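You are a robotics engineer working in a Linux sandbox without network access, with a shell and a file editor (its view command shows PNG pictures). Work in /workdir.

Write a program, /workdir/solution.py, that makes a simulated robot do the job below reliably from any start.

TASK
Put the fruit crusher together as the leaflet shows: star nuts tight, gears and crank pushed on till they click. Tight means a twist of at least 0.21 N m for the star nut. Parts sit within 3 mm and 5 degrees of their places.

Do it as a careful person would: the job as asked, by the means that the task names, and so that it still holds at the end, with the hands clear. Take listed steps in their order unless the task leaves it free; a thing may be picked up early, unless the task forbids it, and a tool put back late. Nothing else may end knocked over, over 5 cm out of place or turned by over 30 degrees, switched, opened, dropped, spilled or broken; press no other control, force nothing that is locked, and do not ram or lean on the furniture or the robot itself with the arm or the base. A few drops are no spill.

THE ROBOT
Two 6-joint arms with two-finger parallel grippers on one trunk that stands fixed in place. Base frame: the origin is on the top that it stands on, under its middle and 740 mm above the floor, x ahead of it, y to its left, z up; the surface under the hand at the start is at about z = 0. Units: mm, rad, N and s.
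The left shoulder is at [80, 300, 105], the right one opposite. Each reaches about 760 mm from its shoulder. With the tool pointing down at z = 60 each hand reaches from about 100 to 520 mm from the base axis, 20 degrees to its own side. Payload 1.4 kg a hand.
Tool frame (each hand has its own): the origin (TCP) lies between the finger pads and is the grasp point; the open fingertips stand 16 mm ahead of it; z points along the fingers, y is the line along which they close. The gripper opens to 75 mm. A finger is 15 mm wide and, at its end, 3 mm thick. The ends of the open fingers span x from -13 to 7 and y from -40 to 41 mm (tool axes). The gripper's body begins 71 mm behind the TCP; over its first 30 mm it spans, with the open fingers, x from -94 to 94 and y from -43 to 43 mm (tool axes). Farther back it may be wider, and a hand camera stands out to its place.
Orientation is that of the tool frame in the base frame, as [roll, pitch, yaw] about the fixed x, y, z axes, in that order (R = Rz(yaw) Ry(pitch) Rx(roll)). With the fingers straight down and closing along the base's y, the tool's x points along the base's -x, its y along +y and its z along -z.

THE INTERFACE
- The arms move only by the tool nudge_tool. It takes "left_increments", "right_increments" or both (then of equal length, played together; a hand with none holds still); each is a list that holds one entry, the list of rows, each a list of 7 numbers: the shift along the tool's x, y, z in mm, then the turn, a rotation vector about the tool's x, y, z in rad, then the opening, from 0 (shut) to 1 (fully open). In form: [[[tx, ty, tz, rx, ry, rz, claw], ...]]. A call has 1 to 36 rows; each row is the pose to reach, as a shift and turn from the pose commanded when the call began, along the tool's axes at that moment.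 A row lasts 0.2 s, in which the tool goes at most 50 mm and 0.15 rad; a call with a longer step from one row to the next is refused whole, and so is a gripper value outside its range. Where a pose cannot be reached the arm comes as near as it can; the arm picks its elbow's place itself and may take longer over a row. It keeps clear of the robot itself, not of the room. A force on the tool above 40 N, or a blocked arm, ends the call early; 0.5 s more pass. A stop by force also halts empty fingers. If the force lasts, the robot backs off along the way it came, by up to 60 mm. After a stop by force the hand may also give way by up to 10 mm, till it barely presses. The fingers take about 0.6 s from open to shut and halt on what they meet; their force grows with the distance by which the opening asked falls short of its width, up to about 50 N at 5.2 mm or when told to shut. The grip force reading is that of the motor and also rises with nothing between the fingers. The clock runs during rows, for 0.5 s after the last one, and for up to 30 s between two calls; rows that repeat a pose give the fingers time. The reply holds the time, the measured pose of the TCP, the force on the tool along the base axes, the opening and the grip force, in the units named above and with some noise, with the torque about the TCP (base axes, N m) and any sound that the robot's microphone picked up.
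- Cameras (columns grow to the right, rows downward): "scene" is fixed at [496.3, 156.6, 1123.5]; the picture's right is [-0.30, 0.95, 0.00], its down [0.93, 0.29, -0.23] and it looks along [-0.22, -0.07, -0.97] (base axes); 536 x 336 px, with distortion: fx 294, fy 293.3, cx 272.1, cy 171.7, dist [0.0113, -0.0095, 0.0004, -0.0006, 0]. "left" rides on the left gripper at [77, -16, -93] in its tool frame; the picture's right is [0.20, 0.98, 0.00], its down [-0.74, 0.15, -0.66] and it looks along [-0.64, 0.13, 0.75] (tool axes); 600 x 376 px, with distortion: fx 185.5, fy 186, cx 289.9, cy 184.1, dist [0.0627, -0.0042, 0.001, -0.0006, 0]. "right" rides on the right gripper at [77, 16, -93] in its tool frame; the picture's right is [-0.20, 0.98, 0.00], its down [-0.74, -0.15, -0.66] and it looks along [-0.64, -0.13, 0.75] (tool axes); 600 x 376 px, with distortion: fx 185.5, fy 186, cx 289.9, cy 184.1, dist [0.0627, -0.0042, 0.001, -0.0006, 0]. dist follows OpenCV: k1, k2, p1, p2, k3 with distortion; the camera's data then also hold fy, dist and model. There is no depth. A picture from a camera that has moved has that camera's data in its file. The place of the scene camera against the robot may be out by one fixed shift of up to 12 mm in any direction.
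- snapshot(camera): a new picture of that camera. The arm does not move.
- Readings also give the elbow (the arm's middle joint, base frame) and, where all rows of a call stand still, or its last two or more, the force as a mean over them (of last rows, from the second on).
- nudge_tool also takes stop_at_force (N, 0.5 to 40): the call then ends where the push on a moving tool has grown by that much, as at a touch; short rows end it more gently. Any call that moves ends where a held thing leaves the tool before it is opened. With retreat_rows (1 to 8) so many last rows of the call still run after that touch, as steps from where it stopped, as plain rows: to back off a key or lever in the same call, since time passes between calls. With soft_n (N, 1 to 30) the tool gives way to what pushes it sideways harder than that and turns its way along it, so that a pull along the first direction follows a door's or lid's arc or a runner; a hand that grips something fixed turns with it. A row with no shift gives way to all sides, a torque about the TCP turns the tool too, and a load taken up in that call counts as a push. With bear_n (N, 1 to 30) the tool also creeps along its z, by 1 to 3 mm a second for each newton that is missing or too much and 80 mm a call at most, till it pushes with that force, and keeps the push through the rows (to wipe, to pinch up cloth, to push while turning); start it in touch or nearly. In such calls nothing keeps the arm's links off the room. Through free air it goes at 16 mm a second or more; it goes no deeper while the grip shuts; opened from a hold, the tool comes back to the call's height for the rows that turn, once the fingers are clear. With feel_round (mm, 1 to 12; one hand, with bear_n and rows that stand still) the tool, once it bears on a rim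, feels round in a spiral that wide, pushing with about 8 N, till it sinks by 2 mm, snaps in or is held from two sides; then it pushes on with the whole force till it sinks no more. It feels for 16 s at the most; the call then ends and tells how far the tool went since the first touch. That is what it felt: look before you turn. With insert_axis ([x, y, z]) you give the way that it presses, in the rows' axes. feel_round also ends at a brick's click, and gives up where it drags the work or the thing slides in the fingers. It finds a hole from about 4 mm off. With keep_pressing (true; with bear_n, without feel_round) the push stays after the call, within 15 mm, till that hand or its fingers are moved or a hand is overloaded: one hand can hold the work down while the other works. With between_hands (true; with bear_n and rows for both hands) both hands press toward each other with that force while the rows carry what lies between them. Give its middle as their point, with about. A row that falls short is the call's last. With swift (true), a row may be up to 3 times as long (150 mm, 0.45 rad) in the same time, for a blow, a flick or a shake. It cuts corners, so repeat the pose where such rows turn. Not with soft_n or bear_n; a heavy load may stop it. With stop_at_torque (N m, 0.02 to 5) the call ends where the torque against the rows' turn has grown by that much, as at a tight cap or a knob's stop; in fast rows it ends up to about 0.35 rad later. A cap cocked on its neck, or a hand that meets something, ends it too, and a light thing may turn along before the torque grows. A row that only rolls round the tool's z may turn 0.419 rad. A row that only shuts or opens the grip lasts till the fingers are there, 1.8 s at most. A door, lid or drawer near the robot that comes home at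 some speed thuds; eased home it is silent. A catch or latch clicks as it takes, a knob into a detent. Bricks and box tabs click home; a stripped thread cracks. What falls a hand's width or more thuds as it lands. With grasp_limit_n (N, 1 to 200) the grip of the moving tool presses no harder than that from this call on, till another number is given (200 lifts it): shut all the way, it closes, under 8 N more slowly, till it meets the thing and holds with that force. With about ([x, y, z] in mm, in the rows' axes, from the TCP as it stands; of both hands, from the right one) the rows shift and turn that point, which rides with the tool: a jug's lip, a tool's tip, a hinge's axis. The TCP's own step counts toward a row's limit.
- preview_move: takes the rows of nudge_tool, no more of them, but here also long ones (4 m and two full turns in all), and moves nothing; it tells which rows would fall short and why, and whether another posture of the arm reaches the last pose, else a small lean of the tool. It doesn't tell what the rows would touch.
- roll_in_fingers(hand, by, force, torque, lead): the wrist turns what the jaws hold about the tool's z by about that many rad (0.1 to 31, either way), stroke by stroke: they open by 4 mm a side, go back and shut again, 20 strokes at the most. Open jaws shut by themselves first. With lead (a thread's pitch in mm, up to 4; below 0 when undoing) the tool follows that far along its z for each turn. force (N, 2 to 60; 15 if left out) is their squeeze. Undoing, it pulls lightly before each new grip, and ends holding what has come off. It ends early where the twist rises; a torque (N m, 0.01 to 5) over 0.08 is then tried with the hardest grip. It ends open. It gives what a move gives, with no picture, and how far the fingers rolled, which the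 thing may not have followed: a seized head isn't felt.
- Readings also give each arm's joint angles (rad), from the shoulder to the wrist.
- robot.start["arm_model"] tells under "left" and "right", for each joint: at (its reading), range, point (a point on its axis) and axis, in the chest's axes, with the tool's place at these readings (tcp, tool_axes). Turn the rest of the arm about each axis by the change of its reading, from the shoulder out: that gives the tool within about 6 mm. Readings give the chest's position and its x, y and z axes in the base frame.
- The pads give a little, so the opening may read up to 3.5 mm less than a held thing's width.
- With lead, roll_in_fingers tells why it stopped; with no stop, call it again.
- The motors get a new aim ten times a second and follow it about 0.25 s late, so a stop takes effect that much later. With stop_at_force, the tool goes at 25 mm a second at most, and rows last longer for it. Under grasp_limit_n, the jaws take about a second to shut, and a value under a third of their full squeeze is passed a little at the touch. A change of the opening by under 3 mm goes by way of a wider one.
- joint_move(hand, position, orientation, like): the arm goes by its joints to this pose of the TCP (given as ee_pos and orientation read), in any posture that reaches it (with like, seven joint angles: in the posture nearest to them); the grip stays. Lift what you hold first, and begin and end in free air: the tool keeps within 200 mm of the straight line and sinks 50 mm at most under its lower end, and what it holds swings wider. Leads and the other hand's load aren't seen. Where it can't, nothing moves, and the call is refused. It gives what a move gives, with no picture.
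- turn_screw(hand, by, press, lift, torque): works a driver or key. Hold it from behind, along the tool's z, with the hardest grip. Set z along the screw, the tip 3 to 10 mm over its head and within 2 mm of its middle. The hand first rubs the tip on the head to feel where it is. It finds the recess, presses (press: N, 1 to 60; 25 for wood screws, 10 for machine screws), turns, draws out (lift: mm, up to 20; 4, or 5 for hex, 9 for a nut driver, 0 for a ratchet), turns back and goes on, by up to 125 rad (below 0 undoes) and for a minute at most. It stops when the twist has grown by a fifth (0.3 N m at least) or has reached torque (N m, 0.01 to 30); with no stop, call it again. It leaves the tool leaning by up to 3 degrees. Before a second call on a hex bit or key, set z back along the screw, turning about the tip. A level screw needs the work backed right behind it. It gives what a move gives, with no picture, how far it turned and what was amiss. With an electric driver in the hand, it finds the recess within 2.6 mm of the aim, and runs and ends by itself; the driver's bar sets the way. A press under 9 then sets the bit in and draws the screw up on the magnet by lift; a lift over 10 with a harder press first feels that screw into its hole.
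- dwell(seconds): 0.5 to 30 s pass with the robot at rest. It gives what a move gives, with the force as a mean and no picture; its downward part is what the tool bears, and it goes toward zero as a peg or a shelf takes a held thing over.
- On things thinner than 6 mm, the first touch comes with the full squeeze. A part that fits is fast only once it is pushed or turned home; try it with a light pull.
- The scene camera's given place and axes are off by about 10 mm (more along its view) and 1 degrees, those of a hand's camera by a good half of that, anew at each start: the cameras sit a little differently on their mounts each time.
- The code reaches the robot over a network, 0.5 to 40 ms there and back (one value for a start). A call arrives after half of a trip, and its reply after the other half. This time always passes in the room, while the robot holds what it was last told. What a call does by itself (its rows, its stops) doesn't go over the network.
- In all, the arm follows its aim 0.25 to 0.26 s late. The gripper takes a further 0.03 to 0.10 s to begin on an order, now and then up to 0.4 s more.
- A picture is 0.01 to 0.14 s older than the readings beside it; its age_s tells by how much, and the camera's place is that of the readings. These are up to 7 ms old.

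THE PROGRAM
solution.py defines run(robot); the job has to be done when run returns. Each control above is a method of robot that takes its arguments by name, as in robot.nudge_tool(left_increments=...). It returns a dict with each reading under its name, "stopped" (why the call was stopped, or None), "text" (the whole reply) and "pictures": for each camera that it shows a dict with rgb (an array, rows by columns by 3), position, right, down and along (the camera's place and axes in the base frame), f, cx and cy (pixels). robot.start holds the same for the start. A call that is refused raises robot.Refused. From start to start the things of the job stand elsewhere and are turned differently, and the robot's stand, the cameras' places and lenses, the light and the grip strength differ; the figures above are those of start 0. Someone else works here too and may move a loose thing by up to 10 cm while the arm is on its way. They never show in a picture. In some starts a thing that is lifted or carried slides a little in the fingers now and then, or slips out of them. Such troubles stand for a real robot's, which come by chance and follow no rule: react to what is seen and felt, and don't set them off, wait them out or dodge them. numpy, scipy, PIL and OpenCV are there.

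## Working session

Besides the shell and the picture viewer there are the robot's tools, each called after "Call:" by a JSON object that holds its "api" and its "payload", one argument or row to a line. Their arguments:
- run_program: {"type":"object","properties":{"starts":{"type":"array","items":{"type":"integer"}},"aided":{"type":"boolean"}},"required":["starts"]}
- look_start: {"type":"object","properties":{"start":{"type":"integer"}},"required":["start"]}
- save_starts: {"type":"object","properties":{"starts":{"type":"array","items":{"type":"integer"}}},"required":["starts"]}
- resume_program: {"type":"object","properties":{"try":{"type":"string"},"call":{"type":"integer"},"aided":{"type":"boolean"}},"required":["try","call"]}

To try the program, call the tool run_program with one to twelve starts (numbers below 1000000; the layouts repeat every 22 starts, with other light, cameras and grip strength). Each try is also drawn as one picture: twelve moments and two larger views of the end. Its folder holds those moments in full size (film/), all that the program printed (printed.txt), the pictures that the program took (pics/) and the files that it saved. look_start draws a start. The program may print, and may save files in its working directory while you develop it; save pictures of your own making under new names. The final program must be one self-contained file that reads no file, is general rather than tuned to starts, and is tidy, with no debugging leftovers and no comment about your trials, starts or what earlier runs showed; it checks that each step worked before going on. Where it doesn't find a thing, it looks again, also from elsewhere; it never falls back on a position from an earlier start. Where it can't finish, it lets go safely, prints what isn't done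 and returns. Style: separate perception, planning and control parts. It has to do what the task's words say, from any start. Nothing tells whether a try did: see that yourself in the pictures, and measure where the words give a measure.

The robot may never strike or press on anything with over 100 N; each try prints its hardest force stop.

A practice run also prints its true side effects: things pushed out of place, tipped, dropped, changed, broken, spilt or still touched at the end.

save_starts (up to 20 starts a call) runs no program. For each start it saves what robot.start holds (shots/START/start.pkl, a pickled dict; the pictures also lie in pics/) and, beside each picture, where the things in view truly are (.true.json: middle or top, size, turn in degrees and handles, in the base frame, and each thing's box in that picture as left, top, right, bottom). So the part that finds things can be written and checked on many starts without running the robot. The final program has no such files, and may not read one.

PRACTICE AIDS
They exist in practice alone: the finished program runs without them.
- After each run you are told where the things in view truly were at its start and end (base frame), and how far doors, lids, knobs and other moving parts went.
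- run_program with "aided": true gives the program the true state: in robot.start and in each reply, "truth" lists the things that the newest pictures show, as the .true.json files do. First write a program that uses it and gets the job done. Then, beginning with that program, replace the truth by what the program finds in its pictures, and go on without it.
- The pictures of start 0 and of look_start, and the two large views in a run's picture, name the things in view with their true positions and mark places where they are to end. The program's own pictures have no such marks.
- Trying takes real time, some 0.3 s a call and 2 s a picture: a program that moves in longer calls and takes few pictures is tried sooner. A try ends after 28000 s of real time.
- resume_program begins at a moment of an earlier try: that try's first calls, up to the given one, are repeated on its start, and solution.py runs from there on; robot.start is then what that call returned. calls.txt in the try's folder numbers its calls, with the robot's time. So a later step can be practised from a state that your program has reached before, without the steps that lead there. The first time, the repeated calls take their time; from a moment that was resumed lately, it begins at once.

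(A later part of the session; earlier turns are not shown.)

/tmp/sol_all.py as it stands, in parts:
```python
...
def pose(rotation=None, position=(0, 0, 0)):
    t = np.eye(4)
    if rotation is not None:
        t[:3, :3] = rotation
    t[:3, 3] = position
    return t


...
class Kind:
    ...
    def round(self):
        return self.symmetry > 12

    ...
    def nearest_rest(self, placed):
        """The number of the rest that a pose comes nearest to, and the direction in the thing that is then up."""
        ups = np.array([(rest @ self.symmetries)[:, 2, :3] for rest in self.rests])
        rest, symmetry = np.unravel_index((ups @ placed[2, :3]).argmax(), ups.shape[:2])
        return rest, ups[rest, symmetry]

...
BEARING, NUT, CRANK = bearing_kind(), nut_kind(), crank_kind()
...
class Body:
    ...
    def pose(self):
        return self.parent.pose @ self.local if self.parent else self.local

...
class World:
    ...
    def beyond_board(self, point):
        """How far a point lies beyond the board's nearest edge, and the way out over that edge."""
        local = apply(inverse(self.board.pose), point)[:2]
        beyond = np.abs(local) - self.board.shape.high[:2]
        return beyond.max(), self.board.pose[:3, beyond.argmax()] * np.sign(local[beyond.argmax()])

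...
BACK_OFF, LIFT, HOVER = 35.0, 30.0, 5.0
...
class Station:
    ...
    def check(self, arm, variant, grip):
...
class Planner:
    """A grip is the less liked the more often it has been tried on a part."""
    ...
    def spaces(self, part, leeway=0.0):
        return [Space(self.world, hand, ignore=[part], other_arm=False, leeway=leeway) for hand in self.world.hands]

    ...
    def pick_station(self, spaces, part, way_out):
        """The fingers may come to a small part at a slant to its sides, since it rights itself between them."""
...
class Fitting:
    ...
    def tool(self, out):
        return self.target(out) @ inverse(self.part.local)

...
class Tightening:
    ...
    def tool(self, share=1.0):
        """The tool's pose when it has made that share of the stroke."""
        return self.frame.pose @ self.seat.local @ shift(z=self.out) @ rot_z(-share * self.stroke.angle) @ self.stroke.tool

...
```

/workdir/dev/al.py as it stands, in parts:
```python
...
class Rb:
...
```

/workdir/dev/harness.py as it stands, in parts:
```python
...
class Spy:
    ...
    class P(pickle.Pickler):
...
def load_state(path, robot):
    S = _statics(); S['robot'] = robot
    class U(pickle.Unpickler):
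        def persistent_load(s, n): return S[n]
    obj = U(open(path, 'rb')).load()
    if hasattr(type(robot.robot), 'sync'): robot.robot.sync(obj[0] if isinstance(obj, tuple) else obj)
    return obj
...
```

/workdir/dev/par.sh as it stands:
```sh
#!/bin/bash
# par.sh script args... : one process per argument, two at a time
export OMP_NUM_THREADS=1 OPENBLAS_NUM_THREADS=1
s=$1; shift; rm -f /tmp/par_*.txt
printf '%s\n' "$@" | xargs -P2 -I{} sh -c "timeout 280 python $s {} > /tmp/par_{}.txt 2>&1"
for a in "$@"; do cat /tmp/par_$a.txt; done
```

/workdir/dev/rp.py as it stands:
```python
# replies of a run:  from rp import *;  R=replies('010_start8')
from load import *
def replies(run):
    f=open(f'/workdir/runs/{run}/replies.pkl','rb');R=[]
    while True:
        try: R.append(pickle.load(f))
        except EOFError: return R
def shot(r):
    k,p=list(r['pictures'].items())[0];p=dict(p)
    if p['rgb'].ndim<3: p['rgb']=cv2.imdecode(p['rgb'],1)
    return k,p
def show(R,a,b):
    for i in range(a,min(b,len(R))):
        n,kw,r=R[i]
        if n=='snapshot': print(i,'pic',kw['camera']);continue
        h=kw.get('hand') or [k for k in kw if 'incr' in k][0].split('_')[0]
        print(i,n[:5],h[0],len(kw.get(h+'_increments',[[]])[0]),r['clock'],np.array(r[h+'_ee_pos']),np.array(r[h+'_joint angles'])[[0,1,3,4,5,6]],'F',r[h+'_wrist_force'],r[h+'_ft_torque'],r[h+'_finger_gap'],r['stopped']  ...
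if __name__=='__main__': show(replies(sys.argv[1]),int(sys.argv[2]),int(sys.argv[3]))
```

```bash
cd /workdir; cat src/d_kinds.py src/k_space.py
```

```text
# ======================================================================
# The kinds of parts: how each may lie, and how it may be held
# ======================================================================

PAD = np.array([(5.8, 0, 16), (-3.6, 0, 16), (-17.3, 0, 4), (-31.7, 0, -12), (5.8, 0, -12)])
PAD_MIDDLE = np.array([-4, 0, 5])


@dataclass(eq=False)
class Grip:
    """The tool's pose in a part's axes; only some grips are fit for mounting the part.

    leeway is by how much the hand may seem to graze things with it.
    """
    tool: np.ndarray
    width: float
    cost: float
    mounts: bool
    leeway: float = 0.0


def grid(xs, ys, zs):
    return np.stack(np.meshgrid(xs, ys, zs, indexing="ij"), -1).reshape(-1, 3).astype(float)


def pinches(patch, across, width, down, degrees, fences=(), mounts=True, cost=0.0):
    """Grips that close along across and cover the patch as well as the fences allow.

    The fingers come along down, turned about across by each of the degrees. A fence (n, d) keeps them at n.p >= d.
    """
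    middle, offsets = patch.mean(0), grid(np.arange(-18, 6), 0, np.arange(-6, 19))
    grips = []
    for sign, angle in itertools.product(SIGNS, degrees):
        axes = turn(unit(across) * angle * DEG) @ axes_pose(down, np.cross(sign * np.asarray(across), down))
        x, _, z = np.moveaxis((patch - middle) @ axes[:3, :3] + offsets[:, None], -1, 0)
        inside = np.min([5.8 - x, 16 - z, 0.66 * (x + 3.6) + 0.75 * (16 - z), z + 12], axis=0)
        misses = 1 - np.clip(inside / 2.5, 0, 1).mean(1) + 0.004 * np.linalg.norm(offsets - PAD_MIDDLE, axis=1)
        corners = middle + (PAD - offsets[:, None]) @ axes[:3, :3].T
        for normal, least in fences:
            misses[(corners @ normal).min(1) < least] = 9
        best = misses.argmin()
        if misses[best] < 0.7:
            grips.append(Grip(moved(axes, middle) @ shift(*-offsets[best]), width, cost + 4 * misses[best], mounts))
    return grips


def wall_pinches(rim, outward, slope, depth, places):
    """Grips on a thin wall that leans outward by slope, at places along its rim."""
    along, down = np.cross(Z, outward), -unit(Z + math.tan(slope) * outward)
    patch = rim + grid((-6, 0, 6), np.linspace(2, depth, 4), 0)[:, :2] @ np.array([along, down])
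    return [grip for place in places
            for grip in pinches(patch + place * along, np.cross(down, along), 2.5, down, range(-30, 31, 15),
                                [(-down, -down @ rim - depth - 5)], cost=abs(place) / 60)]


@dataclass(eq=False)
class Kind:
    """What is known of a thing beforehand. The first of its rests is the one that it is put down in."""
    name: str
    shape: Shape
    tint: str = None
    symmetry: int = 1
    rests: tuple = (np.eye(4),)
    grips: list = ()
    weight: float = 0.3
    teeter: float = 0.0
    drive_end: Shape = None

    @property
    def small(self):
        return self.shape.radius < 60

    @property
    def height(self):
        """How high the thing may stand."""
        return max(np.ptp(apply(rest, self.shape.corners)[:, 2]) for rest in self.rests)

    @property
    def patch_area(self):
        """The least and the most of the ground that the thing's tint may cover in a picture."""
        x, y, z = np.sort(self.shape.high - self.shape.low)
        return (0.1 if self.tint in ("grey", "red") else 0.2) * y * z, 3.5 * (x + y) * z

    @property
    def patch_offset(self):
        """How far that patch's middle may lie from the thing's."""
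        return max((0.8 if self.tint == "grey" else 0.45) * self.shape.radius, 9)

    @property
    def round(self):
        return self.symmetry > 12

    @property
    def symmetries(self):
        return rot_z(np.arange(self.symmetry) * 2 * PI / self.symmetry)

    def angle_between(self, a, b):
        """By how much two poses of the thing are turned against each other, but for its symmetry."""
        return math.acos(min((np.trace(a[:3, :3].T @ (b @ self.symmetries)[:, :3, :3], axis1=1, axis2=2).max() - 1) / 2, 1))

    def standing(self, rotation, x, y, z):
        """The pose with this rotation in which the thing's middle is over x, y and its foot at z."""
        middle, foot = apply(rotation, self.shape.middle), apply(rotation, self.shape.corners)[:, 2].min()
        return moved(rotation, (x - middle[0], y - middle[1], z - foot))

    def leans(self, rest):
        """A rotation that the thing rests in and those from which it falls back into it, each with its cost."""
        tilts = [share * self.teeter * axis for share in (0.5, -0.5, 1, -1) for axis in (X, Y) if self.teeter]
        return np.array([rest] + [turn(tilt) @ rest for tilt in tilts]), 5 * np.array([0] + [norm(tilt) for tilt in tilts])

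    def nearest_rest(self, placed):
        """The number of the rest that a pose comes nearest to, and the direction in the thing that is then up."""
        ups = np.array([(rest @ self.symmetries)[:, 2, :3] for rest in self.rests])
        rest, symmetry = np.unravel_index((ups @ placed[2, :3]).argmax(), ups.shape[:2])
        return rest, ups[rest, symmetry]

    def at_rest(self, placed, z):
        """The pose in which the thing comes to rest when it is let go on a level surface."""
        rotation = turn(turn_onto(placed[:3, :3] @ self.nearest_rest(placed)[1], Z)) @ pose(placed[:3, :3])
        return self.standing(rotation, *apply(placed, self.shape.middle)[:2], z)


def steps(first, last):
    return np.arange(first, last + 1, 7.5)


def bearing_kind():
    def faces(*heights):
        return grid(0, (-8, 8), heights), X, 17.2, -Z

    def flanges(*heights):
        return grid((-7.5, 7.5), 0, heights), Y, 26.2, -Z

    grips = (pinches(*faces(16, 21, 26, 31), steps(-45, 45), [(Z, 4)])
             + pinches(*faces(8, 14, 20, 26), steps(-90, -30), [(Z, 3), (Y, -10.5)], cost=0.3)
             + pinches(*faces(8, 14, 20, 26), range(-135, -90, 15), [(Y, -10.5)], False)
             + pinches(*faces(26, 29, 32), range(-45, 46, 15), [(Z, 22)], False, 1.0)
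             + pinches(*flanges(14, 20, 26, 32), steps(-30, 30), [(Z, 5)], False)
             + pinches(*flanges(8, 14, 20, 26), steps(30, 90), [(Z, 3), (X, -6.3)], False)
             + pinches(*flanges(8, 14, 20, 26), range(105, 136, 15), [(X, -6.3)], False)
             + pinches(*flanges(26, 29, 32), range(-45, 46, 15), [(Z, 22)], False, 1.0)
             + pinches(*flanges(26, 29, 32), range(30, 91, 15), [(Z, 19), (X, -6.3)], False, 1.0))
    return Kind("bearing", bearing_shape(), "brass", 2, (np.eye(4), rot_y(PI / 2), rot_x(PI / 2), rot_x(PI)),
                grips, 0.6, 14 * DEG)


def roller_kind(tint, end):
    grips = [grip for depth in (2.5, 5.5)
             for grip in pinches(grid(0, (-depth, depth), (-2, 3, 8)), X, 39.6, -Y, range(-45, 46, 15),
                                 [(Y, -depth - 5)], cost=1.5 / depth)]
    return Kind(tint + " roller", roller_shape(tint, end), tint, 36, (rot_x(PI / 2),), grips, 2.0,
                drive_end=drive_end_shape(end))


def nut_kind():
    knob = grid(0, (-2, 2), (13, 16, 19, 22))
    grips = (pinches(knob, X, NUT_WIDTH, -Z, steps(-45, 45), [(Z, 4)])
             + pinches(knob, X, NUT_WIDTH, -Z, range(-45, 46, 15), [(Z, 14.5)])
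             + pinches(knob, X, NUT_WIDTH, -Z, steps(-90, -30), [(Z, 2.5), (Y, -11)], mounts=False)
             + pinches(knob, X, NUT_WIDTH, -Z, steps(-150, -90), [(-Z, -20.5), (Y, -11)], mounts=False))
    return Kind("star nut", nut_shape(), "black", 6, (np.eye(4), rot_x(92 * DEG), rot_x(69 * DEG), rot_x(PI)),
                grips, 0.3, 20 * DEG)


def gear_kind(tint):
    grips = pinches(grid(0, (-2, 2), (11, 13, 15, 17, 19)), X, 22, -Z, steps(0, 60), [(Z, 9.3)])
    return Kind(tint + " gear", gear_shape(tint), tint, 24, (np.eye(4), rot_x(PI)), grips, 0.2)


def crank_kind():
    grips = pinches(grid((-5, 0, 2), 0, (11, 14, 17, 20)), Y, 21.6, -Z, steps(-75, 0), [(Z, 5.5)])
    for sign in SIGNS:
        grips += pinches(grid(57.6, (-2, 2), (36, 42, 48, 54)), X, 18.4, -Z, sign * steps(30, 90),
                         [(Z, 26), (-sign * Y, -7.3)], mounts=False)
    return Kind("crank", crank_shape(), "red", 1, (rot_y(14 * DEG), np.eye(4), rot_x(PI / 2), rot_x(-PI / 2)),
                grips, 0.5, 14 * DEG)


BOARD = Kind("board", board_shape())
FRAME = Kind("frame", frame_shape(), "green", 2)
DISH = Kind("pulp dish", dish_shape(), "white", 2, weight=0.8,
            grips=wall_pinches(np.array([63.7, 0, 36]), X, 4.5 * DEG, 9, (-15, 0, 15)))
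HOPPER = Kind("hopper", hopper_shape(), "grey", 2, weight=2.5,
              grips=wall_pinches(np.array([55, 0, 68]), X, 16.9 * DEG, 19, (0,))
              + wall_pinches(np.array([0, 67, 68]), Y, 18.6 * DEG, 19, (0,)))
BEARING, NUT, CRANK = bearing_kind(), nut_kind(), crank_kind()
WHITE_ROLLER, BLACK_ROLLER = roller_kind("white", LONG_END), roller_kind("black", SHORT_END)
WHITE_GEAR, BLACK_GEAR = gear_kind("white"), gear_kind("black")


@dataclass(eq=False)
class Seat:
    """Where a part belongs, in the frame's axes; it gets there from travel away, along -outward."""
    name: str
    kind: Kind
    local: np.ndarray
    outward: np.ndarray
    travel: float
    part: object = None
    done: bool = False

    @property
    def clicks(self):
        return self.outward[1] > 0.5

    def nearest(self, local):
        """Of the poses in which the part sits, the one that is nearest to this."""
        error = inverse(self.local) @ local
        period = 2 * PI / (3600 if self.kind.round or self.kind in (NUT, CRANK) else self.kind.symmetry)
        return self.local @ rot_z(round(yaw_of(error[:3, 0]) / period) * period)

    def holds(self, local):
        distance, angle = difference(self.nearest(local), local)
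        return distance < 3 and angle < 5 * DEG


def leaflet():
    """The seats, in the leaflet's order."""
    level = rot_x(-PI / 2)
    seats = [Seat("pulp dish", DISH, shift(z=7), Z, WALL_TOP - 7)]
    seats += [Seat("bearing", BEARING, shift(x * SLOT_X, y * WALL_MIDDLE, SLOT_FLOOR) @ rot_z(PI / 2),
                   Z, WALL_TOP - SLOT_FLOOR) for y in SIGNS for x in SIGNS]
    seats += [Seat(kind.name, kind, shift(x * SLOT_X, 0, AXLE_HEIGHT) @ level, Z, 40)
              for x, kind in ((1, WHITE_ROLLER), (-1, BLACK_ROLLER))]
    seats += [Seat("hopper", HOPPER, shift(z=WALL_TOP), Z, STUD_TOP - WALL_TOP)]
    seats += [Seat("star nut", NUT, shift(x * STUD_X, 0, WALL_TOP + PLATE), Z, STUD_TOP - WALL_TOP - PLATE)
              for x in (-1, 1)]
    seats += [Seat(kind.name, kind, shift(x * SLOT_X, COLLAR, AXLE_HEIGHT) @ level, Y, end - COLLAR)
              for x, kind, end in ((1, WHITE_GEAR, LONG_END), (-1, BLACK_GEAR, SHORT_END))]
    return seats + [Seat("crank", CRANK, shift(SLOT_X, COLLAR + 20, AXLE_HEIGHT) @ level @ rot_z(PI / 2),
                         Y, LONG_END - COLLAR - 20)]
# ======================================================================
# Planning I: clearance and routes through free air
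# ======================================================================

class Setback(Exception):
    """A step did not go as planned; the message says what was seen or felt."""


FAR = 30.0
HAND_HULL = np.vstack([PALM.corners, grid((-76, 6), (-48, 48), -60.7), PAD + 20 * Y, PAD - 20 * Y])


@functools.cache
def hand_skin(shape, fine):
    """Points on a part of the hand; the fine ones lie closest at the fingertips."""
    if not fine:
        return shape.skin(20)
    points = shape.skin(12)
    return np.vstack([points[points[:, 2] < -15], shape.skin(4)[shape.skin(4)[:, 2] > -15]]) if shape in FINGERS else points


class Space:
    """What a hand has to keep clear of. Things that are not known may stand anywhere up to the floor.

    leeway is by how much the hand may seem to graze things where it takes or leaves a part.
    """

    def __init__(self, world, hand, ignore=(), other_arm=True, floor=0.0, leeway=0.0):
        self.world, self.hand, self.floor, self.leeway, self.bodies = world, hand, floor, leeway, []
        self.on_board = inverse(world.board.pose)
        self.add((thing.shape, thing.pose) for thing in world.things
                 if thing.known and thing not in ignore and thing.parent is not hand.tool and thing is not world.board)
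        self.other_arm = world.other(hand).bodies() if other_arm else []
        self.add([(STAND, np.eye(4)), (BLOCK, world.board.pose)] + self.other_arm)

    def add(self, bodies):
        self.bodies += [(shape, inverse(placed), apply(placed, shape.corners)) for shape, placed in bodies]

    def height(self, points):
        """How far points are from the board, the table and the floor."""
        beside = (np.abs(apply(self.on_board, points)[..., :2]) - self.world.board.shape.high[:2]).max(-1)
        return np.minimum(points[..., 2] - self.floor, np.maximum(beside, points[..., 2] - BOARD_TOP))

    def distances(self, points, far=FAR):
        """From each point to the nearest body, as far as far."""
        flat = points.reshape(-1, 3)
        result, low, high = np.full(len(flat), far), flat.min(0) - far, flat.max(0) + far
        for shape, back, corners in self.bodies:
            if (corners.max(0) > low).all() and (corners.min(0) < high).all():
                local = apply(back, flat)
                near = np.flatnonzero(((local > shape.low - far) & (local < shape.high + far)).all(1))
                if len(near):
                    result[near] = np.minimum(result[near], shape.outside_by(local[near]))
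        return result.reshape(points.shape[:-1])

    def clearance(self, motors, gap, held=None, fine=False):
        """For a stack of joint angles, how far arm, hand and what it holds are from the bodies and from the floor."""
        hand = self.hand
        parts = hand.fingers(np.eye(4), gap) + [(PALM, np.eye(4)), (hand.camera_shape, np.eye(4))]
        skin = [apply(placed, hand_skin(shape, fine)) for shape, placed in parts]
        skin += [apply(held.local, held.shape.skin(15))] if held else []
        links = hand.links_at(motors)
        points = apply(links[5] @ shift(*TOOL_OUT) @ hand.tool.local, np.vstack(skin))
        balls = np.stack([apply(links[link], middle) for link, middle in LINK_BALLS], 1)
        nearest = np.minimum(self.distances(points), LINK_SHAPES[1].outside_by(
            apply(inverse(links[1]), points).reshape(-1, 3)).reshape(points.shape[:-1])).min(1)
        nearest = np.minimum(nearest, self.distances(balls, FAR + LINK_RADIUS).min(1) - LINK_RADIUS)
        return nearest, np.minimum(self.height(points).min(1), self.height(balls).min(1) - LINK_RADIUS)

    def free(self, motors, gap, held=None, fine=False):
        return np.minimum(*self.clearance(motors, gap, held, fine))

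    def route(self, start, goal, gap, held=None):
        """Joint angles to pass through from start to goal, keeping well clear except near those two."""
        hand, rng, ends = self.hand, np.random.default_rng(1), np.array([start, goal])
        tips, margins = hand.tool_at(ends)[:, :3, 3], self.free(ends, gap, held) - 2

        def clear(motors, slope):
            away = np.linalg.norm(hand.tool_at(motors)[:, None, :3, 3] - tips, axis=2)
            return self.free(motors, gap, held) > np.minimum((margins + slope * away).min(1), 6 + 70 * slope)

        @functools.cache
        def passable(a, b, slope):
            path = np.linspace(stops[a], stops[b], int(sweep(stops[a], stops[b]) / 20) + 5)[1:-1]
            return all(clear(path[k::3], slope).all() for k in (1, 2, 0))

        stops = [start, goal]
        for end in ends:
            tool = hand.tool_at(end)
            stops += [hand.motors_for(moved(tool @ shift(z=-back), up * Z)) for back in (0, 40) for up in (30, 70, 130)]
            stops += [hand.motors_for(moved(tool, 40 * heading(k * PI / 2) + 80 * Z)) for k in range(4)]
            stops += [end - angle * np.eye(6)[1] for angle in (0.15, 0.35, 0.6)]
        middle = ends.mean(0) * [1, 0, 0, 0, 0, 1] + [0, -0.1, 1.3, 1.2, PI / 2, 0]
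        stops += list(middle + np.linspace(0, 1, 14)[:, None] * rng.normal(0, [0.6, 0.3, 0.3, 0.2, 0.4, 0.6], (14, 6)))
        stops = np.array(stops[:2] + [stop for stop in stops[2:] if hand.room(stop) > -0.02])
        for slope in (0.2, 0.1, 0.01):
            lengths = sweep(stops[:, None], stops) + 150
            if not passable(0, 1, slope):
                lengths[:, 2 + np.flatnonzero(~clear(stops[2:], slope))] = np.inf
            for _ in range(400):
                before, way = dijkstra(lengths, indices=0, return_predecessors=True)[1], [1]
                while way[0] > 0:
                    way.insert(0, before[way[0]])
                if way[0] < 0:
                    break
                blocked = next((leg for leg in zip(way, way[1:]) if not passable(*leg, slope)), None)
                if not blocked:
                    return list(stops[way[1:]])
                lengths[blocked] = np.inf
        raise Setback(f"no free way for the {hand.name} arm")


def sweep(a, b):
    """Roughly how far the hand's parts travel between two sets of joint angles."""
    return np.linalg.norm((b - a) * [480, 520, 430, 260, 190, 130], axis=-1)


def awkwardness(hand, motors):
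    """A cost for postures near the joints' ends, with a folded wrist, or far stretched; infinite if out of reach."""
    room = hand.room(motors)
    cost = (8 * np.maximum(0.2 - room, 0) + 3 * np.maximum(np.abs(motors[..., 4] - PI / 2) - 0.9, 0)
            + 0.1 * np.abs(motors[..., 5]) + np.maximum(1.0 - motors[..., 2], 0))
    return np.where(room > 0.05, cost, np.inf)
```

```bash
cd /workdir/dev; cat p4.py; cat lg.sh; ./lg.sh 022_start2 128 205 80
```

```text
from al import *
def world(run):
    rb=Rb();rb.start=None;J=load_state(f'/workdir/runs/{run}/state_s.pkl',rb);return J
if __name__=='__main__':
  for run in sys.argv[1:]:
    J=world(run if '_' in run else f'020_start{run}');W=J.world;P=Planner(W);out=[];parts=[p for p in J.parts]
    for seat in leaflet():
        c=[p for p in parts if p.kind is seat.kind];part=c[0];parts.remove(part)
        t0=time.process_time();o=seat.name.split()[-1][:4]+f'~{part.kind.nearest_rest(part.pose)[0]}:'
        for k in range(6):
            try: hop=P.next_hop(part,seat)
            except Setback as e: o+=f'FAIL{(part.middle-W.frame.middle*[1,1,0]).round()}{part.pose[:3,2].round(2)}';break
            ta,tb=hop.source@hop.grip.tool,hop.target@hop.grip.tool;sl=angle_between(hop.source[2,:3],part.pose[2,:3]) if 0 else part.kind.angle_between(hop.source,part.pose)/DEG
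            o+=f"{hop.hand.name[0]}{hop.cost:.1f}({angle_between(ta[:3,2],-Z)/DEG:.0f},{angle_between(tb[:3,2],-Z)/DEG:.0f})"+(f's{sl:.0f}' if sl>1 else '')
            if hop.final: break
            part.put(None,part.kind.at_rest(hop.target,12),spread(1,1));o+='~%d '%part.kind.nearest_rest(part.pose)[0]
        part.put(None,W.frame.pose@seat.local,spread(1,1));(k or 'FAIL' in o or hop.cost>9) and out.append(o+f"[{time.process_time()-t0:.1f}]")
    print(run,' '.join(out),flush=True)
#!/bin/bash
# lg.sh run t0 t1 [maxlines]
awk -v a=$2 -v b=$3 '$1>=a && $1<=b' /workdir/runs/$1/log.txt | grep -v "${SKIP:-settle\|frame e\|hopper e\|board e\|STATE}" | sed 's/array//; s/np.float64//g; s/  */ /g; s/(\[/[/g; s/\])/]/g; s/\[ /[/g; s/ \]/]/g; s/nudge_tool: //; s/advance:[0-9]* > //g' | cut -c1-${W:-150} | head -${4:-80}
 128.2 view [147.7 507. 203.] [-0. 0.3 -0.9] cpu76 ['star nut'] [('star nut', [123.0, 505.0, 15.0], (0.11)), ('star nut', [126.0, 504.0, 16.0], (0.05)
 128.2 adopt star nut [121.5 506.1 12.4] [0.1 -0.1 1.] 0.39 2 ([132., 511., 12.], 166.0, 0)
 128.2 SURVEY board True [320.5 117. 6.] [0. 0. 1.] [0.4 0.1 -7.]
 128.2 SURVEY frame True [280.1 106.9 70.5] [0. 0. 1.] [0. 0. 0.5]
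 128.2 SURVEY pulp dish True [240.5 -43.9 30.] [0. -0. 1.] ([0.4, -0.8, -0.], 0, 0)
 128.2 SURVEY bearing True [459.5 -296.5 28.9] [-0. 0. 1.] ([1.3, -0.4, -0.1], 0, 0)
 128.2 SURVEY bearing True [138.7 -2.1 17.1] [0. 0. 1.] ([-0.4, -0.9, 0.1], 0, 0)
 128.2 SURVEY ODD bearing True [515.6 52.3 8.6] [-1. -0. -0.] ([0.5, 0.4, -0.4], 93, 90)
 128.2 SURVEY bearing True [461.2 -137. 28.8] [-0. -0. 1.] ([2.1, -0.9, -0.2], 0, 0)
 128.2 SURVEY white roller True [202.6 307.2 31.] [-0. -1. 0.] ([-1.5, 1.3, -1.], 0, 90)
 128.2 SURVEY black roller True [288.8 299.6 31.9] [0. 1. -0.] ([-0.3, 2.7, -0.1], 0, 90)
 128.2 SURVEY hopper True [255.2 -278.9 46.5] [0. -0. 1.] ([1.1, -0.8, 0.5], 1, 0)
 128.2 SURVEY star nut True [346.3 465.1 23.4] [0. 0. 1.] ([-0.9, 0.3, -0.6], 4, 0)
 128.2 SURVEY star nut True [120.8 507.4 11.6] [0. -0. 1.] ([-1.3, -0.4, -0.4], 3, 0)
 128.2 SURVEY white gear True [365.8 -51.6 22.] [0. -0. 1.] ([0.7, -0.4, -0.], 1, 0)
 128.2 SURVEY black gear True [492.2 207.9 19.2] [-0.6 -0.1 0.8] ([1.1, 1. , -0.8], 5, 34)
 128.2 SURVEY crank True [457.1 445.4 43.] [0. 0. 1.] ([-0. , 0.5, -0.], 15, 0)
 128.2 == pulp dish right lies [240.5 -43.9 30.] grip [-0.1 -0.5 -0.9] [63.9 3.6 38.8] final [225.9 103.1 81.6] [-0.1 0.5 -0.9] 6.9 cpu78
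 143.2 p22r dish e0.62 t0.31 sh0.97 len1378 d [0.6 0.8 -0.7] [0.6 0. -0.] 
 145.7 p23r dish e0.59 t0.35 sh0.96 len1550 d [0.5 0.4 -0.1] [0.2 -0.1 -0.2] 
 153.5 p24r dish e0.62 t0.24 sh0.86 len1594 d [1.2 1. -0.8] [0.2 -0.3 -1.1] 
 153.5 took gap 2.2 inhand [-0.8 -1.7 0.6 -0.5 0.3 -1.] ([-41., -151., 47.], 90.0, 0)
 153.5 == pulp dish right held [240. -44.3 58.7] grip [-0.1 -0.5 -0.9] [64.5 6.2 38.6] final [222.2 100.4 75.3] [-0.1 0.5 -0.9] 6.2 cpu79
 158.9 p25r dish e0.61 t0.28 sh0.86 len1593 d [0.1 -0.1 -0.2] [-0.1 0.5 0.] 
 160.5 p26r dish e0.63 t0.35 sh0.86 len1603 d [-0. 0. 0.] [0. 0.2 0.] 
 163.6 p27l dish e0.53 t0.05 sh0.79 len1334 d [0.6 -1.9 -0.2] [-0.7 0.6 0.4] 
 163.6 align 1 [-0. -1.6 103.1] [-0.5 0.7 0.1] F [4.7 4.8 2.8] gap 2.2 ([2., -2., 128.], 91.0, 9)
 166.7 poise 102.3 [0.9 -0.4 102.4] [-0.3 -0.2 -0.2] F [4.3 7.9 3.4] gap 2.2 ([2., -2., 128.], 91.0, 9)
 172.9 poise 12.628732259524062 [0.8 1.1 11.2] [0.2 0.1 -0.] F [2.1 4.8 -0.8] gap 2.2 ([2., -2., 128.], 91.0, 9)
 173.8 push 6.628732259524062 5 [0.5 -0. 7.8] [0. -0.2 0.1] F [3.4 4.2 2.8] gap 2.2 ([2., -2., 128.], 91.0, 9)
 174.5 bring_home [-0.4 0.6 8.1] [0.1 -0. 0.1] F [0.4 0.1 -1.4] gap 2.2 ([2., -2., 128.], 91.0, 9)
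 177.4 p28r dish e0.67 t0.92 sh0.06 len69 d [0. 0.2 0.1] [0.1 -0.1 0.2] 
 181.3 p29l dish e0.64 t0.67 sh0.47 len618 d [4. 1.1 0.3] [-1.1 0. 0.2] 
 181.3 !! SETBACK the pulp dish does not sit right verify:2805 Setback the pulp dish does not sit right
 184.7 !! SETBACK no way to take the pulp dish to its seat choose:3111 > choose:2928 > choose:2924 > next_hop:2067 Setback no way to take the pulp dis
 188.2 !! SETBACK no way to take the pulp dish to its seat choose:3111 > choose:2928 > choose:2924 > next_hop:2067 Setback no way to take the pulp dis
 191.7 !! SETBACK no way to take the pulp dish to its seat choose:3111 > choose:2928 > choose:2924 > next_hop:2067 Setback no way to take the pulp dis
 193.6 GAVE UP pulp dish
```

```bash
cd /workdir; cat src/c_models.py
```

```text
# ======================================================================
# Models of the crusher's parts and of the hands
# ======================================================================

BOARD_TOP, TABLE_FRONT = 12.0, 198.0
WALL_MIDDLE, WALL_TOP, SLOT_FLOOR, SLOT_X = 56.15, 104.3, 69.0, 22.0
STUD_X, STUD_TOP, AXLE_HEIGHT, PLATE = 95.0, 116.0, 82.6, 2.0
COLLAR, SHORT_END, LONG_END = 68.0, 88.0, 107.0
NUT_WIDTH, NUT_TOP, PITCH = 29.6, 23.0, 1.0
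SIGNS = (1, -1)


def span(sign, a, b):
    return sorted((sign * a, sign * b))


def frame_shape():
    """x runs along the frame, y toward the side of the gears."""
    solids = [box(-108, 108, -75, 75, 0, 7, tint="green")]
    for s in SIGNS:
        y = span(s, 50.3, 62)
        solids += [box(-105.3, 105.3, *y, 7, SLOT_FLOOR, tint="green"),
                   box(*span(s, 85, 105.3), -50.3, 50.3, 94, WALL_TOP, tint="green"),
                   box(*span(s, 68.5, 72.5), -50.3, 50.3, 7, 13, tint="green"),
                   cylinder(3.15, WALL_TOP, STUD_TOP, at=(s * STUD_X, 0), corners=12)]
        solids += [box(*x, *y, SLOT_FLOOR, WALL_TOP, tint="green")
                   for x in ((-105.3, -32.65), (-11.35, 11.35), (32.65, 105.3))]
    return Shape(solids, 3.0)


def board_shape():
    """The origin lies in the middle of the top. The far edge does not stand out from the table's rim."""
    shape = Shape([box(-165, 165, -430, 430, -BOARD_TOP, 0, tint="board")], 8.0)
    shape.edges = shape.edges[shape.edges.points[:, 0] < 160]
    return shape


def dish_shape():
    solids = walls(rounded(59.7, 40, 3.5), rounded(62.2, 42.5, 6), 0, 36, rounded(62.5, 43.5, 3.5),
                   rounded(65, 46, 6), tint="white", smooth=True)
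    return Shape(solids + [prism(rounded(59.7, 40, 3.5), 0, 2.5, tint="white", smooth=True, crispness=0.2)], 2.5)


def bearing_shape():
    """x runs through the fork, z up along its prongs."""
    solids = [box(-8.6, 8.6, -5.4, 5.4, 0, 8, tint="brass")]
    for s in SIGNS:
        prong = [(s * 5.4, 0), (s * 10, 0), (s * 10, 34), (s * 7.8, 34), (s * 5.4, 31)]
        solids.append(Solid([(-8.6, y, z) for y, z in prong], [(8.6, y, z) for y, z in prong], tint="brass"))
        solids += [box(*span(k, 6.5, 8.6), *span(s, 10, 13.1), 0, 34, tint="brass") for k in SIGNS]
    return Shape(solids, 1.2)


def roller_shape(tint, end):
    """z runs from the middle toward the drive end."""
    return Shape([cylinder(19.8, -46.5, 46.5, corners=24, tint=tint, crispness=0.6),
                  cylinder(5, -67, -46.5, corners=12), cylinder(5, 46.5, end, corners=12),
                  cylinder(6.7, COLLAR - 2, COLLAR, corners=12, crispness=0.3)], 1.6)


def drive_end_shape(end):
    """The piece of shaft that only one end of a roller has."""
    return Shape([cylinder(5, COLLAR + 2, end, corners=12)], 1.0)


def hopper_shape():
    def outline(x, y):
        return rectangle(-x, x, -y, y)

    throat = outline(33.8, 43.5)
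    solids = walls(throat, outline(107, 61.6), 0, PLATE, tint="grey")
    solids += walls(throat, outline(36.3, 46), PLATE, 68, outline(53.8, 65.7), outline(56.3, 68.2), tint="grey")
    return Shape(solids, 3.0, [(s * STUD_X, 0, PLATE, 4.5, 1) for s in SIGNS])


def nut_shape():
    """The origin lies at the mouth of the thread; a lobe points along x."""
    lobes = [cylinder(5.5, 10.7, 23, at=9.5 * heading(k * PI / 3)[:2], corners=12, tint="black") for k in range(6)]
    return Shape([cylinder(9.2, 0, 10.7, tint="brass"), cylinder(13.3, 10.7, 23, corners=12, tint="black")] + lobes,
                 1.2, [(0, 0, 0, 3.3, -1)])


def gear_shape(tint):
    """The origin lies at the mouth of the bore on the flat side; z points to the hub."""
    return Shape([cylinder(21.8, 0, 8, corners=24, tint=tint, crispness=0.5), cylinder(11, 8, 20, tint=tint)],
                 1.3, [(0, 0, 20, 5.2, 1), (0, 0, 0, 5.2, -1)])


def crank_shape():
    """The origin lies at the mouth of the bore; x points along the arm, z along the handle."""
    handle = [cylinder(r0, z0, z1, r1, at=(57.6, 0)) for r0, z0, z1, r1 in
              ((6.3, 22, 30.5, 9.2), (9.2, 30.5, 56.5, 9.2), (9.2, 56.5, 62, 6))]
    side = np.array([(65.4, 4.7), (63, 7.2), (-7, 10.8), (-11, 6.8)])
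    arm = prism(np.vstack([side, side[::-1] * (1, -1)]), 16, 22, tint="red", smooth=True)
    return Shape([cylinder(10.1, 0, 16), arm] + handle, 1.4, [(0, 0, 0, 5.2, -1)])


def finger_solids(sign, gap):
    """One finger in the tool's axes, from rows of: z, far edge, inner face, outer face."""
    rows = ((16, -3.6, -0.4, 2.9), (4, -17.3, 0.3, 5.0), (-5, -25.5, 0.8, 6.5), (-12, -31.7, 1.2, 8.3),
            (-35, -52, 2.5, 17.9), (-60.7, -76, 3.9, 28.6), (-71, -76, 3.9, 28.6))
    cuts = [[(x, sign * (gap / 2 + y), z) for x, y in ((far, inner), (5.8, inner), (5.8, outer), (far, outer))]
            for z, far, inner, outer in rows]
    return [Solid(a, b, tint="black") for a, b in zip(cuts, cuts[1:])]


def open_fingers_shape():
    """Both fingers, fully open, with only the edges that the hand's own camera sees well."""
    shape = Shape(finger_solids(1, FULL_GAP) + finger_solids(-1, FULL_GAP), 1.5)
    edges = Edges.joined([Edges.of_solid(s, 1.5) for s in shape.solids])
    x, z = edges.points[:, 0], edges.points[:, 2]
    shape.edges = edges[((np.abs(edges.directions[:, 2]) > 0.3) | (z > 15.9)) & (z > np.where(x > 0, -60, -35))]
    return shape


def palm_shape():
    return Shape([box(-94, 6, -46, 46, -100, -71), box(-76, 6, -40, 40, -71, -66),
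                  cylinder(34, -170, -100, at=(-44, 0), corners=8)], 5.0)


def camera_shape(side):
    stalk = Solid([(-12, y, z) for y, z in rectangle(-5, 5, -120, -110)],
                  [(80, y - 16 * side, z) for y, z in rectangle(-5, 5, -113, -103)])
    return Shape([stalk, cylinder(21, -122, -80, at=(85, -17 * side), corners=8)], 4.0)


FULL_GAP, SHUT = 75.0, 3.0
FINGERS = [Shape(finger_solids(s, 0), 1.6) for s in SIGNS]
PALM = palm_shape()
STAND = Shape([cylinder(48, 0, 900, corners=8),
               prism(rectangle(-400, -60, -500, 600), 0, 700, rectangle(-500, -340, -500, 600))]
              + [solid for s in SIGNS for solid in (cylinder(48, 0, 150, at=(60, 300 * s), corners=8),
                                                    box(22, 98, *span(s, 195, 405), 0, 24))], 50.0)
BARREL = Shape([cylinder(19.8, -46.5, 46.5)], 9.0)
BLOCK = Shape([box(92, 118, 337, 363, 0, 14)], 3.0)
LINK_SHAPES = {1: Shape([box(-38, 38, -45, 45, -35, 300)], 20.0), 2: Shape([box(-95, -15, -38, 38, 0, 280)], 20.0),
               3: Shape([box(-80, 35, -38, 38, 10, 110)], 20.0)}
```

```bash
cd /workdir; for r in runs/02[012]_start*; do echo -n "$(basename $r) "; grep -h "DONE 0\|pulp dish does not" $r/log.txt | sed 's/array//g; s/  */ /g' | cut -c1-200 | head -1; echo; done | grep -v '^$'; grep -h "== pulp dish.*held" runs/022_*/log.txt | cut -c1-200
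```

```text
020_start0 
020_start11 
020_start12 
020_start14 
020_start15 
020_start17 
020_start18 
020_start2 
020_start3 
020_start5 
020_start6 
020_start9 
021_start1  202.6 DONE 0 pulp dish [ 2.1 0.5 -0. 0.3 -0.2 -1. ] (([ 2., 1., 26.]), -91.0, 0) [([290.0, -40.0], 90.0)]
021_start10  185.1 DONE 0 pulp dish [ 0.2 0.1 -0.1 0.4 -0.1 -0.7] (([ 0., 0., 26.]), -91.0, 0) [([290.0, -40.0], 90.0)]
021_start13  171.8 DONE 0 pulp dish [-1.3 -1.6 -0.6 -0.3 -1.4 1.4] (([ 2., 0., 26.]), 91.0, 0) [([290.0, 110.0], 90.0)]
021_start4  172.2 DONE 0 pulp dish [ 0.9 1.3 -0.1 0.3 0. -0.2] (([ 1., 1., 26.]), 90.0, 0) [([290.0, -40.0], 90.0)]
021_start5  187.6 DONE 0 pulp dish [ 1.1 1.8 1.2 0.9 -0.5 -0.4] (([-1., -3., 26.]), 90.0, 0) [([290.0, 10.0], 90.0)]
021_start8  174.1 DONE 0 pulp dish [-0.4 -0.2 0.5 0.8 -0.2 0.2] (([ 0., -1., 26.]), 91.0, 0) [([290.0, 10.0], 90.0)]
022_start0  205.5 DONE 0 pulp dish [ 0.7 -0.6 0.1 0.5 -0.3 -0.7] (([ 1., -1., 26.]), 89.0, 0) [([290.0, 10.0], 90.0)]
022_start1  223.4 DONE 0 pulp dish [-1.1 -0.1 -0.1 0. -0.1 -1.1] (([-1., 0., 26.]), -91.0, 0) [([290.0, -40.0], 90.0)]
022_start11  256.3 DONE 0 pulp dish [-0.8 -0.1 -0.1 -0.1 -0.6 1.3] (([ 1., 0., 26.]), 91.0, 0) [([290.0, 110.0], 90.0)]
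022_start13  181.3 DONE 0 pulp dish [-1.6 0.3 0.1 -0.3 -0.5 1.1] (([ 1., 0., 26.]), 91.0, 0) [([290.0, 110.0], 90.0)]
022_start14  219.5 DONE 0 pulp dish [-2.2 -0.6 0. -0.2 -0.2 1.5] (([ 2., 0., 26.]), 91.0, 0) [([290.0, 110.0], 90.0)]
022_start16  164.4 DONE 0 pulp dish [-1.5 -1.2 0.6 -0.8 0.3 -0.6] (([-2., 0., 26.]), -91.0, 0) [([290.0, -40.0], 90.0)]
022_start18  194.2 DONE 0 pulp dish [-0.1 -0.8 0.7 0.3 0.2 0.4] (([ 0., 0., 26.]), 91.0, 0) [([290.0, 110.0], 90.0)]
022_start2  181.3 !! SETBACK the pulp dish does not sit right advance:3118 > advance:2938 > verify:2805 Setback the pulp dish does not sit right
022_start3  203.1 DONE 0 pulp dish [-2. -1.1 0.4 0.4 -0. 1.1] (([ 2., 0., 26.]), 91.0, 0) [([290.0, 60.0], 90.0)]
022_start5  191.9 DONE 0 pulp dish [ 0.7 0.4 0.7 0.8 -0.5 0.1] (([ 0., -3., 26.]), 91.0, 0) [([290.0, 10.0], 90.0)]
022_start6  226.8 DONE 0 pulp dish [ 0.3 -2.1 0.3 0.7 -0. 0.7] (([ 0., 2., 26.]), 91.0, 0) [([290.0, 110.0], 90.0)]
022_start9  251.5 DONE 0 pulp dish [-2. 1.1 0.6 0.9 -0.6 -0.5] (([ 2., -2., 26.]), 90.0, 0) [([290.0, 60.0], 90.0)]
 174.2 == pulp dish right held [ 250.8 -140.1   59.2] grip [-0.1  0.5 -0.9] [63.2 -5.7 38.5] final [348.9   4.2  75.1] [ 0.1  0.5 -0.9] 6.2 cpu83
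 189.0 == pulp dish right held [ 197.  -202.2   60.4] grip [-0.1  0.3 -1. ] [63.4 -7.7 37.7] final [347.6 -49.6  74.6] [ 0.1  0.3 -1. ] 6.1 cpu83
 227.6 == pulp dish right held [257.7 -34.6  59.9] grip [-0.1 -0.5 -0.9] [64.6  6.9 38.8] final [237.8 108.2  75.6] [-0.1  0.5 -0.9] 6.2 cpu95
 145.4 == pulp dish right held [254.9 -36.3  60. ] grip [-0.1 -0.5 -0.9] [64.4  7.  37.7] final [239.2 105.3  80.2] [-0.1  0.5 -0.9] 6.3 cpu71
 185.1 == pulp dish right held [243.9 -41.2  60.9] grip [-0.1 -0.5 -0.9] [64.4  6.4 37.4] final [227.  101.3  80.4] [-0.1  0.5 -0.9] 6.3 cpu68
 137.6 == pulp dish right held [ 284.7 -221.7   58.6] grip [-0.1  0.3 -1. ] [64.5 -5.2 40. ] final [338.3 -45.4  82.8] [ 0.1  0.3 -1. ] 6.4 cpu66
 166.4 == pulp dish right held [252.7 -40.4  61.2] grip [-0.1 -0.5 -0.9] [64.9  5.4 40.6] final [237.2 101.7  83.4] [-0.1  0.5 -0.9] 6.3 cpu77
 153.5 == pulp dish right held [240.  -44.3  58.7] grip [-0.1 -0.5 -0.9] [64.5  6.2 38.6] final [222.2 100.4  75.3] [-0.1  0.5 -0.9] 6.2 cpu79
 169.3 == pulp dish right held [249.7 -94.9  61.2] grip [-0.1 -0.5 -0.9] [64.5  5.4 39.2] final [233.5  50.2  75.8] [-0.1  0.5 -0.9] 6.3 cpu94
 161.4 == pulp dish right held [ 265.5 -141.8   62.4] grip [-0.1 -0.5 -0.9] [64.8  4.  40.6] final [248.2   4.2  83. ] [-0.1  0.5 -0.9] 6.3 cpu78
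 135.5 == pulp dish right held [246.2 -45.5  60.3] grip [-0.1 -0.5 -0.9] [64.6  5.  40.1] final [229.7  99.2  77.1] [-0.1  0.5 -0.9] 6.1 cpu59
 223.6 == pulp dish right held [250.  -93.9  60.7] grip [-0.1 -0.5 -0.9] [64.5  6.6 40.2] final [232.7  47.3  76.9] [-0.1  0.5 -0.9] 6.2 cpu93
```

```bash
cd /workdir/dev; export OMP_NUM_THREADS=1 OPENBLAS_NUM_THREADS=1; cat > p6.py <<'E'
from al import *
run=sys.argv[1]
rb=Rb();rb.start=None;J=load_state(f'/workdir/runs/022_start{run}/state_3.pkl',rb);W=J.world;P=Planner(W)
seat=J.seats[4];part=[p for p in J.parts if p.kind is BEARING and not p.parent][0]
print(run,part.middle,part.pose[:3,:3].round(2).tolist(),'board',W.board.middle,W.beyond_board(part.middle),'rest',part.kind.nearest_rest(part.pose)[0])
for lee in (0,2):
    sp=P.spaces(part,lee);st=P.pick_station(sp,part,LIFT*Z)
    idx=np.argwhere(np.isfinite(st.costs));print('leeway',lee,'guess ok',len(idx))
    for i in idx: st.check(*i)
    idx=np.argwhere(np.isfinite(st.costs));print('checked ok',len(idx))
    for a,v,g in idx[np.argsort(st.costs[tuple(idx.T)])][:8]:
        G=BEARING.grips[g];T=st.tools[v,g];print('  ',a,v,g,G.width,G.tool[:3,2].round(2),G.tool[:3,3],'room z',T[:3,2].round(2),'y',T[:3,1].round(2),round(st.costs[a,v,g],1),round(G.cost,1))
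E
./par.sh p6.py 3 16; grep -h "SURVEY.*bearing" ../runs/022_start3/log.txt ../runs/022_start16/log.txt | cut -c1-150; cat ../src/e_kinematics.py
```

```text
3 [147.6 -30.7   4. ] [[0.02, 0.92, -0.38], [-0.02, -0.38, -0.92], [-1.0, 0.03, 0.01]] board [334.1  63.7   6. ] (np.float64(20.041795455789753), array([-1.,  0., -0.])) rest 1
leeway 0 guess ok 10
checked ok 0
leeway 2 guess ok 10
checked ok 0
16 [516.2 -79.    9.7] [[-0.18, -0.0, 0.98], [0.0, 1.0, 0.0], [-0.98, 0.0, -0.18]] board [326.  -29.9   6. ] (np.float64(25.005781045703998), array([1., 0., 0.])) rest 1
leeway 0 guess ok 12
checked ok 0
leeway 2 guess ok 12
checked ok 0
 145.0 SURVEY bearing True [ 476.6 -324.8   29. ] [-0. -0.  1.] (array([-5.7, -5.2, -0. ]), 1, 0)
 145.0 SURVEY bearing True [474.9 175.1  29. ] [-0. -0.  1.] (array([ 2.6, -2.2, -0. ]), 1, 0)
 145.0 SURVEY bearing True [ 477.9 -113.    28.2] [-0. -0.  1.] (array([-1.4, -4.4, -0.8]), 1, 0)
 145.0 SURVEY bearing True [146.  -31.    3.5] [-1.  0.  0.] (array([-2.3,  2.6, -5.5]), 8, 90)
 121.0 SURVEY bearing True [ 436.1 -107.2   29. ] [ 0. -0.  1.] (array([ 0. , -0.1,  0. ]), 1, 0)
 121.0 SURVEY bearing True [ 472.7 -374.3   28.6] [0. 0. 1.] (array([-0.4,  0.8, -0.4]), 1, 0)
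 121.0 SURVEY bearing True [ 513.4 -207.1   16.7] [-0. -0.  1.] (array([ 0.3,  0.1, -0.3]), 0, 0)
 121.0 SURVEY ODD bearing True [515.6 -78.    9.3] [-1.   0.  -0.2] (array([ 2.4, -0.8,  0.3]), 62, 90)
# ======================================================================
# The arms' kinematics
# ======================================================================

SIDES = {"left": 1.0, "right": -1.0}
JOINT_LOW = np.array([-2.583, -1.536, 0.035, -1.536, 0.035, -2.059])
JOINT_HIGH = np.array([3.019, 2.059, 3.054, 1.536, 3.107, 2.059])
UPPER_ARM, FOREARM, WRIST = np.array([0, 0, 264.0]), np.array([-60, 0, 245.0]), np.array([0, 0, 74.0])
SHOULDER_OUT, TOOL_OUT = 20.0, np.array([44, 0, 166.3])
LINK_MASSES = ((1, (0, 0, 132), 1.24), (2, (-50, 0, 125), 0.85), (3, (-40, 0, 50), 0.46),
               (4, (0, 0, 0), 0.35), (5, (5, 0, 75), 0.75))
LINK_BALLS = ((1, (0, 0, 130)), (1, (0, 0, 200)), (1, (0, 0, 264)), (2, (-45, 0, 60)), (2, (-55, 0, 120)),
              (2, (-60, 0, 180)), (2, (-60, 0, 245)), (3, (-40, 0, 70)), (4, (0, 0, 0)))
LINK_RADIUS = 42.0
PARKED = np.array([-0.5, -0.3, 1.6, 1.3, PI / 2, 0])


def arm_foot(side):
    return np.array([60, 300 * side, 105.0])


def link_poses(side, q):
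    """The six links' poses for joint angles q, or for each of a stack of them."""
    q = np.asarray(q)
    steps = ((arm_foot(side), rot_z(-side * q[..., 0])), (SHOULDER_OUT * X, rot_y(q[..., 1])),
             (UPPER_ARM, rot_y(q[..., 2])), (FOREARM, rot_y(q[..., 3])),
             (WRIST, rot_x(-side * (q[..., 4] - PI / 2))), (0, rot_z(-side * q[..., 5])))
    return list(itertools.accumulate((moved(rotation, offset) for offset, rotation in steps), np.matmul))


def forward(side, q):
    return link_poses(side, q)[5] @ shift(*TOOL_OUT)


def joint_screws(side, q):
    """Each joint's motion as a twist about the origin, in a column."""
    links = link_poses(side, q)
    axes = np.array([link[:3, :3] @ axis for link, axis in zip(links, (-side * Z, Y, Y, Y, -side * X, -side * Z))])
    return np.hstack([np.cross([link[:3, 3] for link in links], axes), axes]).T


def tool_jacobian(side, q):
    """The TCP's shift and turn for each joint's motion, in a column."""
    return adjoint(shift(*-forward(side, q)[:3, 3])) @ joint_screws(side, q)


def gravity_torques(side, q):
    """What the arm's weight does at each joint, in N m."""
    links, screws, torques = link_poses(side, q), joint_screws(side, q), np.zeros(6)
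    for link, middle, mass in LINK_MASSES:
        x, y, _ = apply(links[link], middle)
        torques[:link + 1] += (9.81e-3 * mass * np.array([0, 0, -1, -y, x, 0]) @ screws)[:link + 1]
    return torques


def backward(side, tool):
    """The joint angles for a tool pose, or for a stack of them; NaN where the arm is too short."""
    wrist = tool[..., :3, 3] - tool[..., :3, :3] @ TOOL_OUT - arm_foot(side)
    swing = np.arctan2(wrist[..., 1], wrist[..., 0])
    rest = rot_z(-swing) @ tool
    pitch = wrap(np.arctan2(rest[..., 0, 2], rest[..., 2, 2]) - 2.1) + 2.1
    rest = rot_y(-pitch) @ rest
    yaw = np.arctan2(-rest[..., 1, 2], rest[..., 2, 2])
    rest = rot_x(-yaw) @ rest
    roll = np.arctan2(rest[..., 1, 0], rest[..., 0, 0])
    out = np.hypot(wrist[..., 0], wrist[..., 1]) - SHOULDER_OUT - WRIST[2] * np.sin(pitch)
    up = wrist[..., 2] - WRIST[2] * np.cos(pitch)
    upper, fore = norm(UPPER_ARM), norm(FOREARM)
    cosine = (out ** 2 + up ** 2 - upper ** 2 - fore ** 2) / (2 * upper * fore)
    bend = np.arccos(np.where(np.abs(cosine) <= 1, cosine, np.nan))
    shoulder = np.arctan2(out, up) - np.arctan2(fore * np.sin(bend), upper + fore * np.cos(bend))
    elbow = bend + math.atan2(-FOREARM[0], FOREARM[2])
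    return np.stack([-side * swing, shoulder, elbow, pitch - shoulder - elbow, PI / 2 - side * yaw, -side * roll], -1)


WORK_LOW = np.maximum(JOINT_LOW, [-2.2, -1.2, 0.55, -9, 0.2, -9])
WORK_HIGH = np.minimum(JOINT_HIGH, [1.9, 9, 2.75, 9, 2.95, 9])


def joint_room(q):
    """How far the joints are from the ends of their useful ranges; below zero if out of reach."""
    return np.nan_to_num(np.minimum(q - WORK_LOW, WORK_HIGH - q).min(-1), nan=-9.0)


def camera_mount(side):
    along = np.array([-0.6428, 0.1332 * side, 0.7544])
    return axes_pose(along, (0.2029 * side, 0.9792, 0), (77.4, -16 * side, -94))
```

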